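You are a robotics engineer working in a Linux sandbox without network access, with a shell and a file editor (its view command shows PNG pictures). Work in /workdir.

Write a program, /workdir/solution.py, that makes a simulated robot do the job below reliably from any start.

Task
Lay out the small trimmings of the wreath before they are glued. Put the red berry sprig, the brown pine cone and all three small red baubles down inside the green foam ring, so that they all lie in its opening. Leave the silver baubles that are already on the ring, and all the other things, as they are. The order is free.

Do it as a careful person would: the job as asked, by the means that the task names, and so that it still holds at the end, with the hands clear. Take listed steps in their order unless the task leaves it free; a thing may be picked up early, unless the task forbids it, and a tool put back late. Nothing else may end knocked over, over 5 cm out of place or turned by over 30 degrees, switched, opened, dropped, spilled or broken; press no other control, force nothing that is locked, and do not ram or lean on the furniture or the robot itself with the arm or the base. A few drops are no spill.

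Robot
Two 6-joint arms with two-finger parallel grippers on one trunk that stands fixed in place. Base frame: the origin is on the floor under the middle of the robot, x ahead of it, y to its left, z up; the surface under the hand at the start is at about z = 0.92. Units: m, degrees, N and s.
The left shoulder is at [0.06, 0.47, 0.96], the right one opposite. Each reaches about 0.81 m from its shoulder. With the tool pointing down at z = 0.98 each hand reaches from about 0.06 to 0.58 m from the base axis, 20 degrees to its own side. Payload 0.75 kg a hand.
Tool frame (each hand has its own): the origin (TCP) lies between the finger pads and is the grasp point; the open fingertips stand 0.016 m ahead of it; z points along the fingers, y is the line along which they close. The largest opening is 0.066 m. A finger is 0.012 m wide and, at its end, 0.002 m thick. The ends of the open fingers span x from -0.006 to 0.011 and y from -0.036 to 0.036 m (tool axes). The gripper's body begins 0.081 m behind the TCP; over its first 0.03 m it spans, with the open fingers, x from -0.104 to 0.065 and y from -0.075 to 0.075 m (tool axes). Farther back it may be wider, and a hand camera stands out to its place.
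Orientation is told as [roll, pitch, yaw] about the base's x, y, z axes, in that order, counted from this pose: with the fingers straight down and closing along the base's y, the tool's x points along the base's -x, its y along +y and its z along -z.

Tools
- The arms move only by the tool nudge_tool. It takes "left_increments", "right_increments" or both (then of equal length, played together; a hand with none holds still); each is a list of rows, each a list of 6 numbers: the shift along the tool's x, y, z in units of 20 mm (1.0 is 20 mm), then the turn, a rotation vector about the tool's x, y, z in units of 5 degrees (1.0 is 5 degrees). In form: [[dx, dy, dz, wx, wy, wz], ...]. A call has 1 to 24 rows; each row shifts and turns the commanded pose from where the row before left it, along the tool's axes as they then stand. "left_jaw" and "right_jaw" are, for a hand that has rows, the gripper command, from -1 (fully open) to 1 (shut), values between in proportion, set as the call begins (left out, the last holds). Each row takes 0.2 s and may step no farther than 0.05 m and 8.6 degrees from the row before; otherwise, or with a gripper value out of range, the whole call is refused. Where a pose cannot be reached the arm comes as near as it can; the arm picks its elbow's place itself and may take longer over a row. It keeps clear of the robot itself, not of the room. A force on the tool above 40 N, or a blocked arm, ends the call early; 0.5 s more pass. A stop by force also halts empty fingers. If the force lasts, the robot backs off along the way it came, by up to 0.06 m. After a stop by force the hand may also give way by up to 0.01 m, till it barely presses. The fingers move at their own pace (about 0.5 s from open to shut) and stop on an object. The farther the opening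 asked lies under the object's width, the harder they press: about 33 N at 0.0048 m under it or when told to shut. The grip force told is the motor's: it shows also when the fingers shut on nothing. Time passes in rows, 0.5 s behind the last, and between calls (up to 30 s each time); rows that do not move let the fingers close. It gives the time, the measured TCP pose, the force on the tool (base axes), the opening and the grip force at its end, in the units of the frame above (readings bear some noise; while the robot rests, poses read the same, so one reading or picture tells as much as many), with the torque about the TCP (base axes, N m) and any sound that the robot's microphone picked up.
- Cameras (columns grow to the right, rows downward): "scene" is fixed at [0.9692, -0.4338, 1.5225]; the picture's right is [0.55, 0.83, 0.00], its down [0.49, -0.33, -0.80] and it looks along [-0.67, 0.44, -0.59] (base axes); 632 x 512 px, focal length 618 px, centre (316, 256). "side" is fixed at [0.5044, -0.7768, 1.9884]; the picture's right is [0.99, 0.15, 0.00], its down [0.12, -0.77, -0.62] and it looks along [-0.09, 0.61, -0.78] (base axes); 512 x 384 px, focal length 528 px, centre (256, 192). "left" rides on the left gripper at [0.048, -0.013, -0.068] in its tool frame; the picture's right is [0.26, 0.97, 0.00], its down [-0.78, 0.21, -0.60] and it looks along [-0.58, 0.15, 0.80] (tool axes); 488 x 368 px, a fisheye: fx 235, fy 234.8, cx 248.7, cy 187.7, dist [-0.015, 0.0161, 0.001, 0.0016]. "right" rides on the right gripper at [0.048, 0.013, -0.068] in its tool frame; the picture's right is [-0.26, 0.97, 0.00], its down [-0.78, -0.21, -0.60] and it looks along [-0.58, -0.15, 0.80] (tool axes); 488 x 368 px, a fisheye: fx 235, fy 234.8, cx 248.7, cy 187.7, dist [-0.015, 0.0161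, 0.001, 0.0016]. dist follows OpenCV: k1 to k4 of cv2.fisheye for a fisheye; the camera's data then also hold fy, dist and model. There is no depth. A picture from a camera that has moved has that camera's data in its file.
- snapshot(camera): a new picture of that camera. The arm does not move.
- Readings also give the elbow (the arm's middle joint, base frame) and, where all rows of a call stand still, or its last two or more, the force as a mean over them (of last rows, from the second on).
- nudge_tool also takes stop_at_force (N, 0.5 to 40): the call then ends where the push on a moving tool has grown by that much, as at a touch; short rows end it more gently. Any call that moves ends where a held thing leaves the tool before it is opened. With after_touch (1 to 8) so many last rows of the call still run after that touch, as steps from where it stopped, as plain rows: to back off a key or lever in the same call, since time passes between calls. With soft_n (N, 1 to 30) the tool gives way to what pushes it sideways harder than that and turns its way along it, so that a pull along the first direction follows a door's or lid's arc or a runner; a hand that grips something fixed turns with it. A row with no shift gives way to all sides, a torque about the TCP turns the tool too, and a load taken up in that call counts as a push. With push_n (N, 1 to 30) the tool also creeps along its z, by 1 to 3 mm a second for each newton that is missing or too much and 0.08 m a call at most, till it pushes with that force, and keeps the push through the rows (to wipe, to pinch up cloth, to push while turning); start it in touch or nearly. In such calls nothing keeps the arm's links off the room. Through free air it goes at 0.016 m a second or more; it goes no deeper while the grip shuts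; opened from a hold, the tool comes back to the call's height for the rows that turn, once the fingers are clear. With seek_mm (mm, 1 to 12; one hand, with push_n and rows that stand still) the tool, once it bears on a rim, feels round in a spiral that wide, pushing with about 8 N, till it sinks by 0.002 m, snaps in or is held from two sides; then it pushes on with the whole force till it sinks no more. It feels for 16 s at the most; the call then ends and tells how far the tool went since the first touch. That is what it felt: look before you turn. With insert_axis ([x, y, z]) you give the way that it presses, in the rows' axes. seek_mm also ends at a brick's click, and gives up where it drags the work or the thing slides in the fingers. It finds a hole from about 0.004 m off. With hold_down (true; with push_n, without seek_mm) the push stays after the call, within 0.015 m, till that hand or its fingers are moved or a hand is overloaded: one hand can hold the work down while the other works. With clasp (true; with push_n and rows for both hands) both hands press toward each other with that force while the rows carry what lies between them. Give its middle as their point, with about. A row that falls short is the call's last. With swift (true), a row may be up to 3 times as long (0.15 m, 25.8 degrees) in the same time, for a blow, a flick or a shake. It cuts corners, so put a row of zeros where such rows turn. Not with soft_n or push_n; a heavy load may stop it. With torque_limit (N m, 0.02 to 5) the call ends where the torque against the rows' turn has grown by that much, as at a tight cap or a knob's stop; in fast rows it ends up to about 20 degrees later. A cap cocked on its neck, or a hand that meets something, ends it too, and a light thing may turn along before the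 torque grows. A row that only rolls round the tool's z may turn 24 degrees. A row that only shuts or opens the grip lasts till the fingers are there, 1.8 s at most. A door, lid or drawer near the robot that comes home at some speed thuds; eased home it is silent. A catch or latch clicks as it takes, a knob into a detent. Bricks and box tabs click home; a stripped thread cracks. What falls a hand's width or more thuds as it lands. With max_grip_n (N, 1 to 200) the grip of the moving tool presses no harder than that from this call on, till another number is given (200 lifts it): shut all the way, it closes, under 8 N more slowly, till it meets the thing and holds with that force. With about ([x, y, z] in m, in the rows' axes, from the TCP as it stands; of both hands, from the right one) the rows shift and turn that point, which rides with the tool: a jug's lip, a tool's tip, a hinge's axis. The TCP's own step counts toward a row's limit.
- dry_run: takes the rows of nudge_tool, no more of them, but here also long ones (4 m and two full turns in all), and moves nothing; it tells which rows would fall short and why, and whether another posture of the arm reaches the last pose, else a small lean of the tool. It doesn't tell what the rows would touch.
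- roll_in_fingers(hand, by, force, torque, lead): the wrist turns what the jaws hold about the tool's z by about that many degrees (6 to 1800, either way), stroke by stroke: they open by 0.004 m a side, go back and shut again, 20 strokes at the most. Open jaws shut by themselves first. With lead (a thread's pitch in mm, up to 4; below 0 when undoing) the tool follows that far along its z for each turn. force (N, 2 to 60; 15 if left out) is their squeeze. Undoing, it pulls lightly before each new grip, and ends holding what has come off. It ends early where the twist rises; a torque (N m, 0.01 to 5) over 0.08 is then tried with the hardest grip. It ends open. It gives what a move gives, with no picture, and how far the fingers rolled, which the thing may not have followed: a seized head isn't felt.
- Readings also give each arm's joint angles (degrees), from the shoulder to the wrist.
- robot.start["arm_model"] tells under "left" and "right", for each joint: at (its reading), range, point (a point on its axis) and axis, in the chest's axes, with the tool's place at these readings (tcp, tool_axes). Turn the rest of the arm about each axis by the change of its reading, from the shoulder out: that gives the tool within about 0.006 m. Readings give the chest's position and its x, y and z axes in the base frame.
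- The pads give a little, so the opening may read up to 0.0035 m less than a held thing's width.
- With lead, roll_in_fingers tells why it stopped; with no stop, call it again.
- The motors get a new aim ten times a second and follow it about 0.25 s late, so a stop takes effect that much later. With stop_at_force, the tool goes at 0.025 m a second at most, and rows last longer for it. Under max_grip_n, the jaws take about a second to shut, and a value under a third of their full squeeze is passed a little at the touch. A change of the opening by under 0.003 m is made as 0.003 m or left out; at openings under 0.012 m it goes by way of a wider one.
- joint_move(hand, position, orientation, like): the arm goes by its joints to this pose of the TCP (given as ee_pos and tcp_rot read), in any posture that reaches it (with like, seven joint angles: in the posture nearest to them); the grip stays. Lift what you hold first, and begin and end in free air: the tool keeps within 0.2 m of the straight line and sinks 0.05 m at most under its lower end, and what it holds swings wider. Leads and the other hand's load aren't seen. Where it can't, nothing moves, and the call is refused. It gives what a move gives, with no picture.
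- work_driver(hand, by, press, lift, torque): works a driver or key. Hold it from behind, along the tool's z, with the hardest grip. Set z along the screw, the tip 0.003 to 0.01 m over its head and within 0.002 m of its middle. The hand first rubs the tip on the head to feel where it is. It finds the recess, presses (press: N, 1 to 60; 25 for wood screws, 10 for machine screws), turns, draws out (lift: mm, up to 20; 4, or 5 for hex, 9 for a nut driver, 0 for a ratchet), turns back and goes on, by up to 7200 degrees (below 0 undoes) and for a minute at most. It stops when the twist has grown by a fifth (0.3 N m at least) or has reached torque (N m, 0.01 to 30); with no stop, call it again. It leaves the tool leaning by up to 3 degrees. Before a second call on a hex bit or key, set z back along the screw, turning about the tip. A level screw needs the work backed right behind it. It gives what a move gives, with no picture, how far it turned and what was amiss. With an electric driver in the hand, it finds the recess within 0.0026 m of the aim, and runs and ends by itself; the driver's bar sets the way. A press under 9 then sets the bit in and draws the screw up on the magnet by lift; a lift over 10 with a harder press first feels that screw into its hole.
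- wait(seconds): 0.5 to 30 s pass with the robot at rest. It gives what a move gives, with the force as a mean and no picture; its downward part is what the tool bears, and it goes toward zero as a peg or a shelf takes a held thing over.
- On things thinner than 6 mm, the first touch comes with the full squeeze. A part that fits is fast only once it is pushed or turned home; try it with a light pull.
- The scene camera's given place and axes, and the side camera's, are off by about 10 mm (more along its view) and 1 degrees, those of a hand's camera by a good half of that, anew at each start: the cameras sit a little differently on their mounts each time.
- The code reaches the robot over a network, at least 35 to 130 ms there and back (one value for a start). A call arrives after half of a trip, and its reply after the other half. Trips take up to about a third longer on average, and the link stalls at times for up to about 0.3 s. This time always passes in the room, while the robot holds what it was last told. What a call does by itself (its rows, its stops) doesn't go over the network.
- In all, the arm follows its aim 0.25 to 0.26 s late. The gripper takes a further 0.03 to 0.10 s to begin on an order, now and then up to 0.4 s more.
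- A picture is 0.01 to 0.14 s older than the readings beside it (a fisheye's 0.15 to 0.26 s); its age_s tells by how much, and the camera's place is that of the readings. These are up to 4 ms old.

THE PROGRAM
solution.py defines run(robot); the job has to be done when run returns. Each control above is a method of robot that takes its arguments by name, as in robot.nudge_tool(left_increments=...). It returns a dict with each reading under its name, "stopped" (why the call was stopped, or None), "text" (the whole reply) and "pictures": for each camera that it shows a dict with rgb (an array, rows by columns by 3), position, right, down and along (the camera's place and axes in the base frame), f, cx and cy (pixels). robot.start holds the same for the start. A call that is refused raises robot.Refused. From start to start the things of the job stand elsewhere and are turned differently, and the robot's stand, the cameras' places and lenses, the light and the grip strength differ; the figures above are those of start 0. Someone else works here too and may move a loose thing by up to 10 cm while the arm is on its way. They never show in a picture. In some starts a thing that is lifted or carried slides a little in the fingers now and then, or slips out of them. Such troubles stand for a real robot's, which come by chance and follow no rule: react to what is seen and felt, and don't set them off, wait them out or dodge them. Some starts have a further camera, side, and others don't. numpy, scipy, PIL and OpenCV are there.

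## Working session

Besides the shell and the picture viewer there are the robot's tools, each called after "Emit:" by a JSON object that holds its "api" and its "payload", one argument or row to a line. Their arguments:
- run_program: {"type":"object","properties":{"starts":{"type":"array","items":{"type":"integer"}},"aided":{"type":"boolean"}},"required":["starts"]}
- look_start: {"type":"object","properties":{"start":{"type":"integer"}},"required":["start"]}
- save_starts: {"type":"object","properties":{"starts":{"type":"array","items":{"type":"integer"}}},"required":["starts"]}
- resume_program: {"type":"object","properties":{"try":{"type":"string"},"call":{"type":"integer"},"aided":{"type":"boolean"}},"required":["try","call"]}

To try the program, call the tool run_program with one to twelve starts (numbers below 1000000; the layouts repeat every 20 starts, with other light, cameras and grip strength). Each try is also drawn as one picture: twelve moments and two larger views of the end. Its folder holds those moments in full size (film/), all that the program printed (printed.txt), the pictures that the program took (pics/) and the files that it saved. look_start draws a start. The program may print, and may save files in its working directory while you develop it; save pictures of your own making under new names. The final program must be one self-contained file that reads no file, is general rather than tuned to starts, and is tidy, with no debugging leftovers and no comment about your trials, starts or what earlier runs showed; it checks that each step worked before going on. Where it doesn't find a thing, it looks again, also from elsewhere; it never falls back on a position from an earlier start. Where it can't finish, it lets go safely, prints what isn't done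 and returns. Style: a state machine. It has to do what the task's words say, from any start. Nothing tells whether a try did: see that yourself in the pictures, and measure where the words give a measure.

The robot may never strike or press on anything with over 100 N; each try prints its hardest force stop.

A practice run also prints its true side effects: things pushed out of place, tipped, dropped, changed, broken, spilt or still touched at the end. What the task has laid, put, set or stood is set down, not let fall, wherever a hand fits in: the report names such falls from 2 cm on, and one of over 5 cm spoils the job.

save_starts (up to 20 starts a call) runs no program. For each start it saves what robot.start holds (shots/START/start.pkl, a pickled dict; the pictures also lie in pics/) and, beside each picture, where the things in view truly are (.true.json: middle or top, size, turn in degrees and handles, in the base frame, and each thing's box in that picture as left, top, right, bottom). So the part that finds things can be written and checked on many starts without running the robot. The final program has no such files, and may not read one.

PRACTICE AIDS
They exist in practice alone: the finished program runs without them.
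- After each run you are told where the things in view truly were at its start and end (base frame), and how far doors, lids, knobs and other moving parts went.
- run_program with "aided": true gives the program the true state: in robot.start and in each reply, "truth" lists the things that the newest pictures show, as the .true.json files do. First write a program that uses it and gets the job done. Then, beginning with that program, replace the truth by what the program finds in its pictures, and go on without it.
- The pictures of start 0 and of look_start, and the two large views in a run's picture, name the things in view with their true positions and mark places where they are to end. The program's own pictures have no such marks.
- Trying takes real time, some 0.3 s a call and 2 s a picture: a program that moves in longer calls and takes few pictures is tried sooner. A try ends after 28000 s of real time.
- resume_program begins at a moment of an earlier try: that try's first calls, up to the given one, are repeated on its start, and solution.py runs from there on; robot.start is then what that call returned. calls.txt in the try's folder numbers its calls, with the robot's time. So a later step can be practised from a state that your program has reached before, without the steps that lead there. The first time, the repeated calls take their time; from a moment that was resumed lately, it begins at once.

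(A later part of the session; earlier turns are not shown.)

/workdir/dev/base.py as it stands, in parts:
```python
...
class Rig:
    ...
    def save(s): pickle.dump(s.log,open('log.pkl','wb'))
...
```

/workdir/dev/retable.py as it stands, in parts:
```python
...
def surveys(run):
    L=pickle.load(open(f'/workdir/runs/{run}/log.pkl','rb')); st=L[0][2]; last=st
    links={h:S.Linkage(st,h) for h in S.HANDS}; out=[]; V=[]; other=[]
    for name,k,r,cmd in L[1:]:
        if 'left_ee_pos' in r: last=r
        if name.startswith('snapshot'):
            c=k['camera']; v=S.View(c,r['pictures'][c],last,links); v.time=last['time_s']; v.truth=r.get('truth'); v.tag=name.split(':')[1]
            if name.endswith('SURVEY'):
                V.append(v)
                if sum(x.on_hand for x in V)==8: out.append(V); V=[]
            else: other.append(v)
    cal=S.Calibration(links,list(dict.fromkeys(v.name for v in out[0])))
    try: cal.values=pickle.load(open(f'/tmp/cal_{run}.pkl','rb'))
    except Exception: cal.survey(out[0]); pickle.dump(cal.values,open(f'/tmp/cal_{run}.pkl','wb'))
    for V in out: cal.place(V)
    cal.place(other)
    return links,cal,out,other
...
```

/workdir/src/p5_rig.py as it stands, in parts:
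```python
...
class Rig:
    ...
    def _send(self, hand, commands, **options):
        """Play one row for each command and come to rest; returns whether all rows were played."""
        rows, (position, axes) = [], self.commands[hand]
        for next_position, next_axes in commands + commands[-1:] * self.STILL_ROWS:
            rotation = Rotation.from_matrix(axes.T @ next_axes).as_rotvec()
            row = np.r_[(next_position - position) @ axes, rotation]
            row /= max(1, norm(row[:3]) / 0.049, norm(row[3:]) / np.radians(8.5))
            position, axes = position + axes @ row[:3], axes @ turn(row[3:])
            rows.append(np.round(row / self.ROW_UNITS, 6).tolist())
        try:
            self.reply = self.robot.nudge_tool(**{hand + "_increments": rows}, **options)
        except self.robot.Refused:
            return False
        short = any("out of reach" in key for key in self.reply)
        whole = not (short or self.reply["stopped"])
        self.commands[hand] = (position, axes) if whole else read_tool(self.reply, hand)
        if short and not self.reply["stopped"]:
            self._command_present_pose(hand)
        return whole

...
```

View /workdir/dev/a.png

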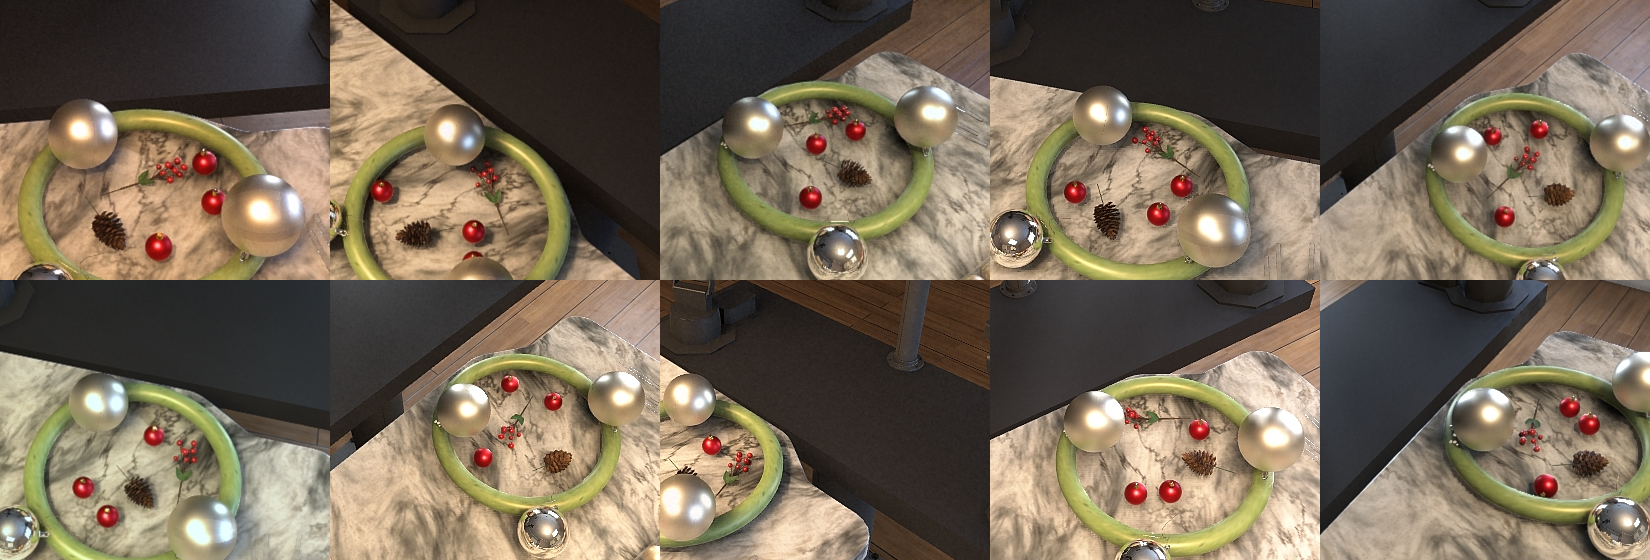

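View /workdir/runs/022_start1303/film.png

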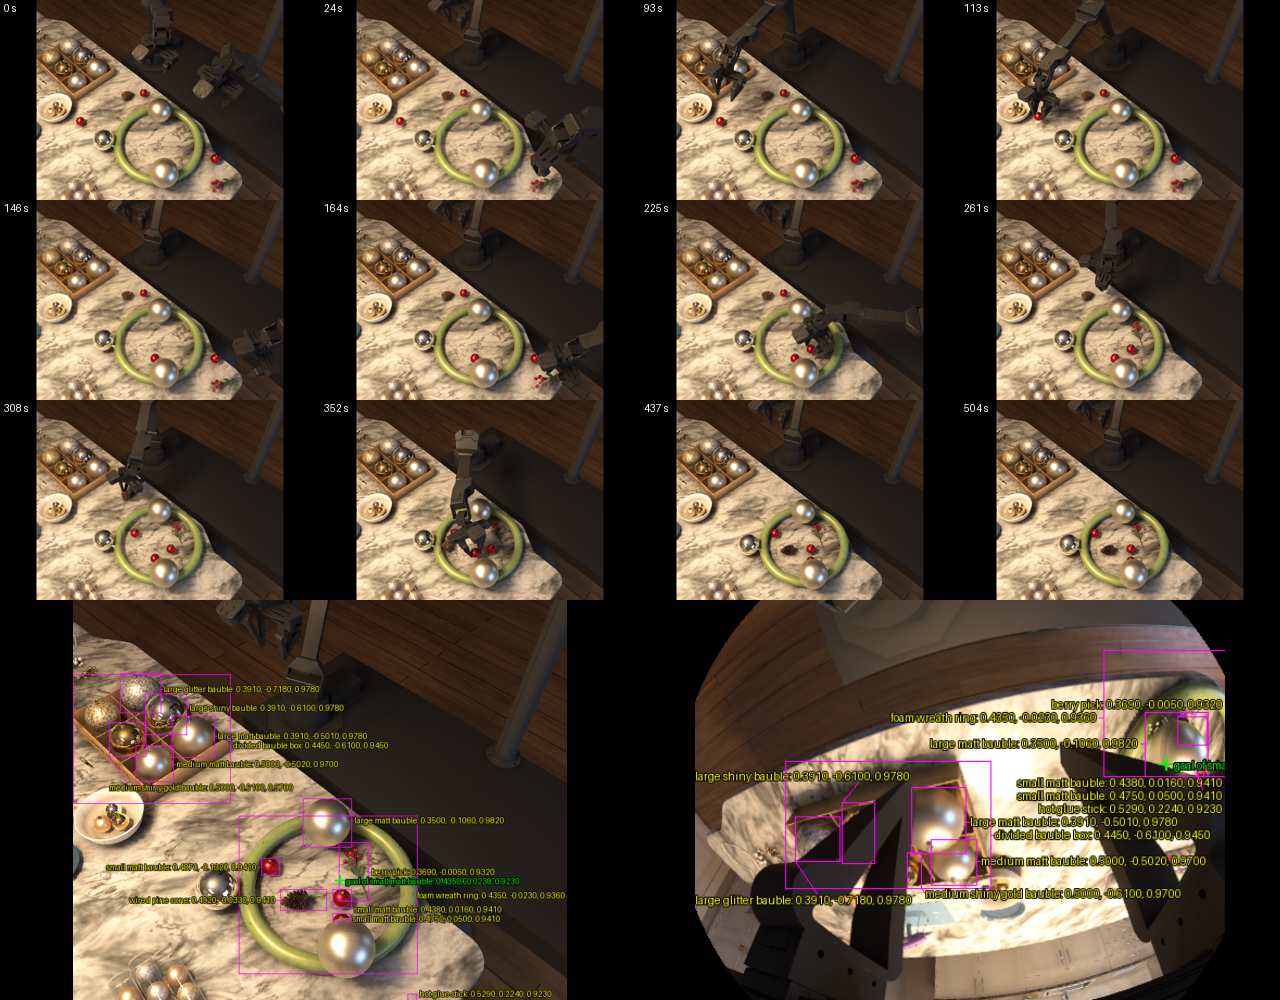

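```bash
cd /workdir && python3 - <<'E'
from PIL import Image, ImageDraw
n=['154_scene','167_scene','177_scene','191_scene','197_scene','207_scene','220_scene']
r=['165_right','168_right','170_right','189_right','192_right','194_right','198_right','200_right']
m=Image.new('RGB',(4*400,4*300))
for i,k in enumerate(n):
    im=Image.open(f'runs/022_start1303/pics/{k}.png').crop((130,190,530,490)); d=ImageDraw.Draw(im); d.text((4,4),k,fill='yellow'); d.line([(0,100),(400,100)],fill='cyan'); d.line([(100,0),(100,300)],fill='cyan'); m.paste(im,((i%4)*400,(i//4)*300))
for i,k in enumerate(r):
    im=Image.open(f'runs/022_start1303/pics/{k}.png').resize((400,300)); ImageDraw.Draw(im).text((4,4),k,fill='yellow'); m.paste(im,((i%4)*400,(2+i//4)*300))
m.save('dev/a.png')
E
sed -n 128,192p runs/022_start1303/calls.txt | tr '\n' ';' | sed 's/nudge_tool/n/g; s/snapshot/PIC/g'
```

```text
128 309.5 s PIC;129 313.4 s n;130 317.0 s n;131 319.0 s n;132 320.6 s n;133 322.2 s n;134 324.0 s n;135 326.4 s n;136 328.2 s n;137 330.6 s n;138 330.7 s PIC;139 335.1 s n;140 335.2 s PIC;141 335.5 s PIC;142 339.8 s n;143 339.9 s PIC;144 342.5 s n;145 344.1 s n;146 346.1 s n;147 347.7 s n;148 350.3 s n;149 352.1 s n;150 352.2 s PIC;151 355.3 s n;152 356.9 s n;153 358.5 s n;154 360.5 s n;155 362.1 s n;156 363.6 s n;157 365.4 s n;158 367.9 s n;159 369.7 s n;160 372.3 s n;161 372.4 s PIC;162 378.2 s n;163 378.3 s PIC;164 378.6 s PIC;165 382.9 s n;166 383.0 s PIC;167 385.9 s n;168 388.4 s n;169 388.5 s PIC;170 388.8 s PIC;171 393.2 s n;172 393.3 s PIC;173 395.8 s n;174 397.6 s n;175 399.6 s n;176 401.1 s n;177 404.1 s n;178 405.9 s n;179 405.9 s PIC;180 410.6 s n;181 415.1 s n;182 417.3 s n;183 418.9 s n;184 420.5 s n;185 422.3 s n;186 424.7 s n;187 426.5 s n;188 430.7 s n;189 430.8 s PIC;190 436.8 s n;191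 436.8 s PIC;192 436.9 s PIC;
```

View /workdir/dev/a.png

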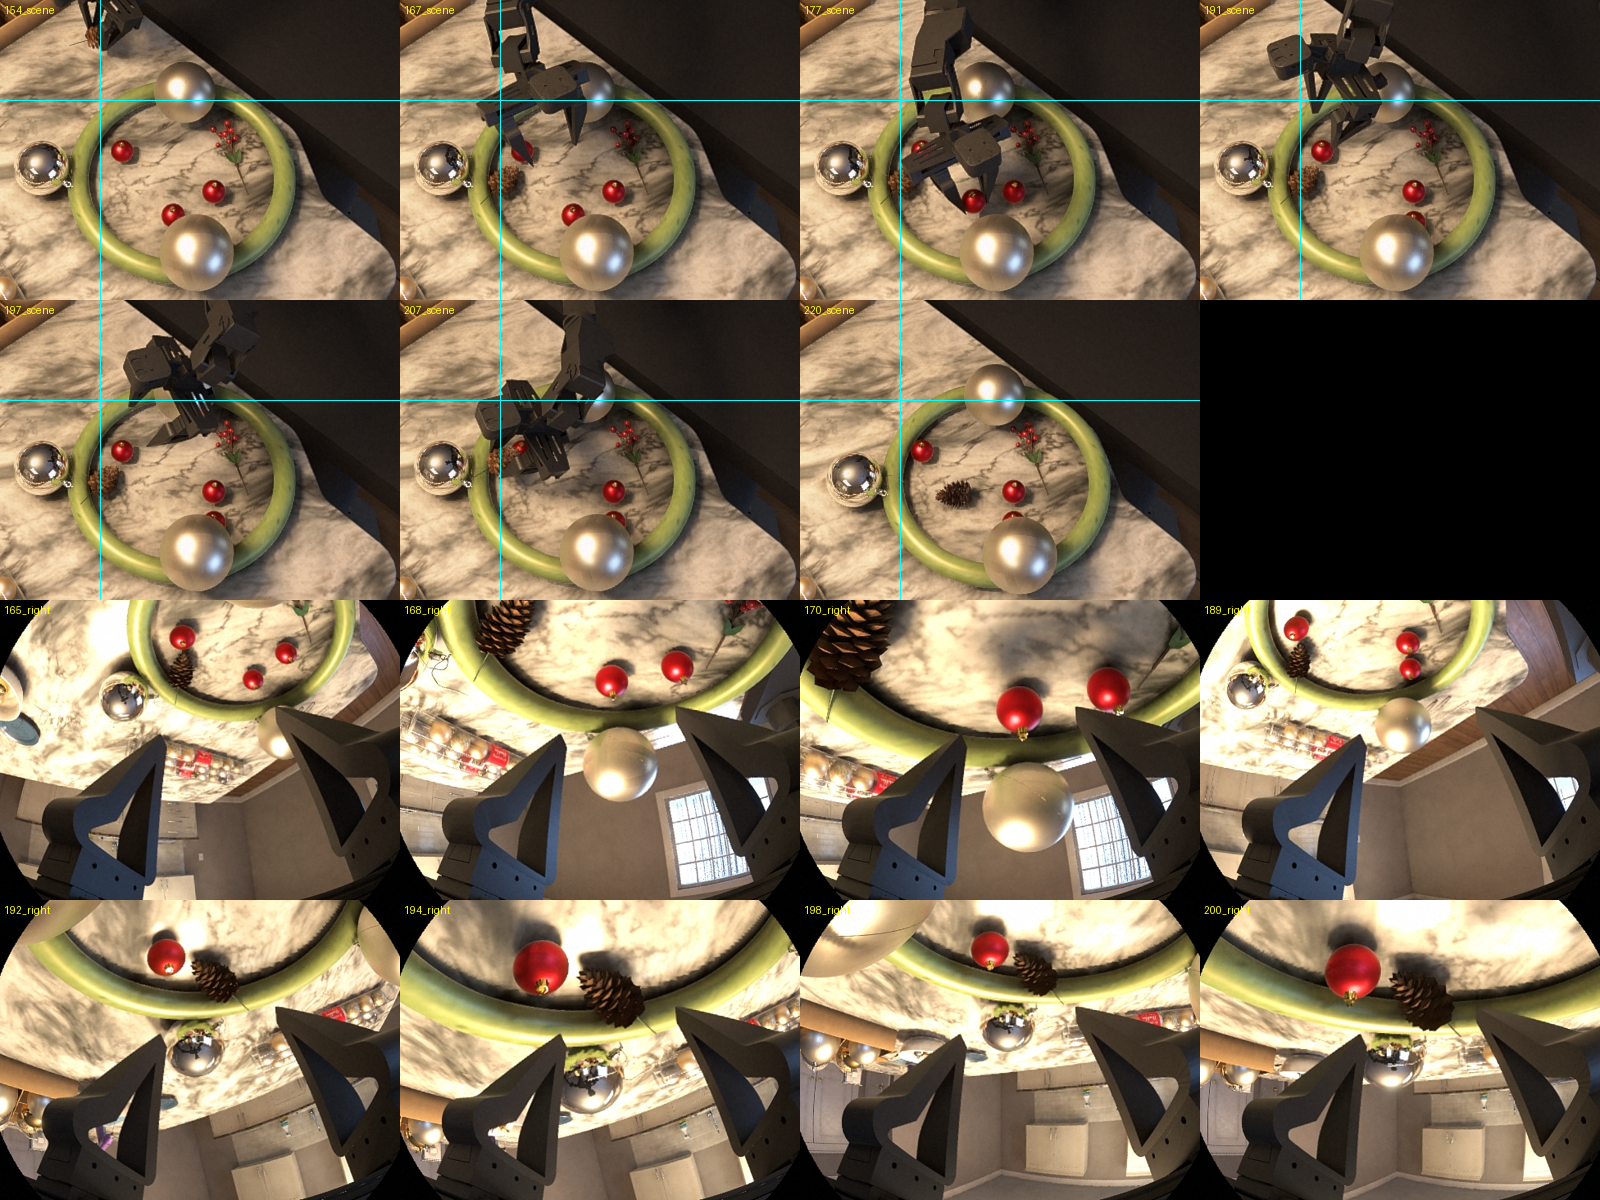

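```bash
cd /workdir && cat > solution.py <<'E'
def run(robot):
    s = robot.start
    print({k: s[k] for k in s if k in ("right_ee_pos", "right_tcp_rot", "right_ft_force", "right_grip_width")})
    for cam in ("right", "scene", "side"):
        robot.snapshot(camera=cam)
E
```

```text
(no output)
```

Emit:
{"api": "resume_program", "payload": {
  "try": "022_start1303",
  "call": 180,
  "aided": true
}}

```text
start 1303: the program ran to its end; ended at 411 s after 3 calls; force stops 0; side effects: pine cone is still touched; picture: runs/023_start1303/film.png
truly, at the start (base frame, m): berry pick middle [0.385, 0.243, 0.932], turned 152.0 degrees; foam wreath ring middle [0.447, -0.042, 0.936], turned 90.0 degrees; wired pine cone middle [0.393, -0.304, 0.942], turned -10.0 degrees; small matt bauble middle [0.32, -0.26, 0.941], turned 90.0 degrees; small matt bauble middle [0.35, 0.16, 0.941], turned 90.0 degrees; small matt bauble middle [0.606, -0.333, 0.941], turned 118.0 degrees; large matt bauble middle [0.358, -0.121, 0.982], turned -6.0 degrees; large matt bauble middle [0.546, 0.077, 0.995], turned 51.0 degrees; hooked medium shiny bauble middle [0.594, -0.166, 0.958], turned -168.0 degrees; hot glue stick middle [0.542, 0.182, 0.923], turned -85.0 degrees; hot glue stick middle [0.529, 0.224, 0.923], turned -92.0 degrees; large matt bauble middle [0.391, -0.501, 0.978], turned 90.0 degrees; hot glue stick middle [0.566, 0.168, 0.923], turned -84.0 degrees; medium matt bauble middle [0.5, -0.502, 0.97], turned 74.0 degrees
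truly, at the end (base frame, m): berry pick middle [0.369, -0.005, 0.932], turned 61.0 degrees; foam wreath ring middle [0.435, -0.023, 0.936], turned 93.0 degrees; wired pine cone middle [0.525, -0.07, 0.986], turned 57.0 degrees; small matt bauble middle [0.487, -0.132, 0.941], turned -89.0 degrees; small matt bauble middle [0.438, 0.016, 0.941], turned 120.0 degrees; small matt bauble middle [0.475, 0.05, 0.941], turned 133.0 degrees; hooked medium shiny bauble middle [0.59, -0.138, 0.958], turned -161.0 degrees; large matt bauble middle [0.35, -0.106, 0.982], turned -3.0 degrees; large matt bauble middle [0.528, 0.102, 0.995], turned 54.0 degrees; small matt bauble middle [0.744, -0.087, 0.937], turned 177.0 degrees; small glitter bauble middle [0.749, -0.048, 0.937], turned 163.0 degrees; small matt bauble middle [0.755, -0.01, 0.937], turned -173.0 degrees; hot glue stick middle [0.566, 0.168, 0.923], turned -84.0 degrees; bauble tube middle [0.76, 0.033, 0.939], turned 54.0 degrees; small glitter bauble middle [0.778, -0.128, 0.937], turned 176.0 degrees; hot glue stick middle [0.542, 0.182, 0.923], turned -85.0 degrees
{'right_ee_pos': [0.5212, -0.078, 0.989], 'right_tcp_rot': [-1.5, -19.2, 41.6], 'right_ft_force': [-1.2, -1.2, -9.1], 'right_grip_width': 0.0377}
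```

```bash
cd /workdir && cp dev/clean_v2.py solution.py && python3 - <<'E'
from PIL import Image
import glob
fs=[sorted(glob.glob(f'runs/023_start1303/pics/*_{c}.png'))[-1] for c in('scene','side','right')]
a=Image.open('runs/022_start1303/pics/207_scene.png').crop((160,190,400,470)).resize((600,700),Image.LANCZOS)
b=Image.open(fs[0]).crop((160,190,400,470)).resize((600,700),Image.LANCZOS)
m=Image.new('RGB',(1200+512,760)); m.paste(a,(0,0)); m.paste(b,(600,0)); m.paste(Image.open(fs[1]),(1200,0)); m.paste(Image.open(fs[2]),(1200,388)); m.save('dev/a.png')
E
```

```text
(no output)
```

View /workdir/dev/a.png

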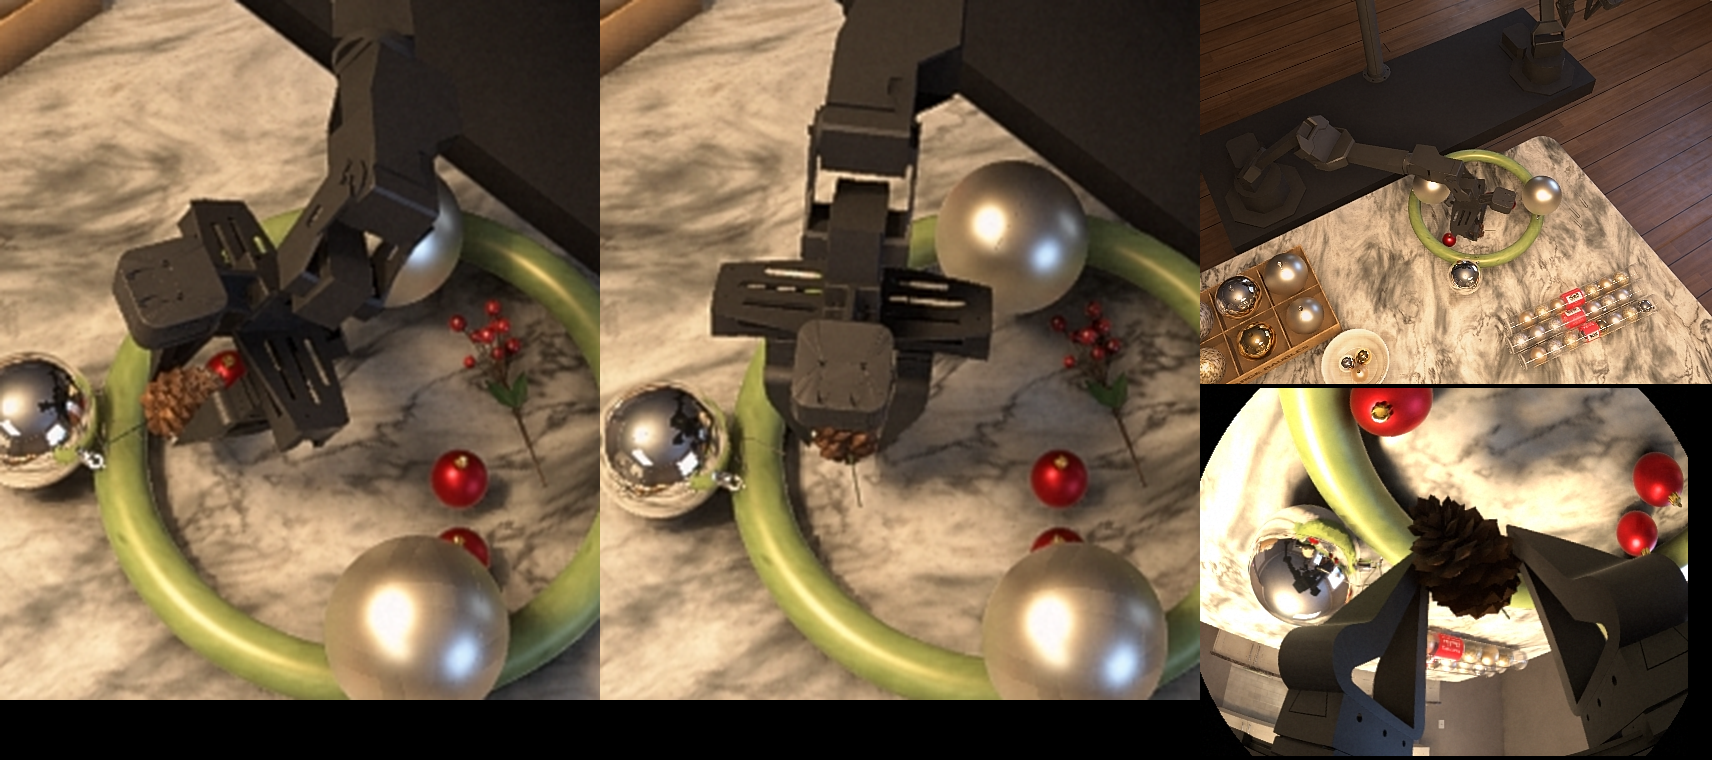

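```bash
cd /workdir && cmp solution.py runs/022_start2119/solution.py && cmp solution.py dev/clean_v2.py && echo "identical to tested"; grep -nE "#DEV|\.say\(|\.note\(|open\(|pickle|truth" solution.py
```

```text
identical to tested
```

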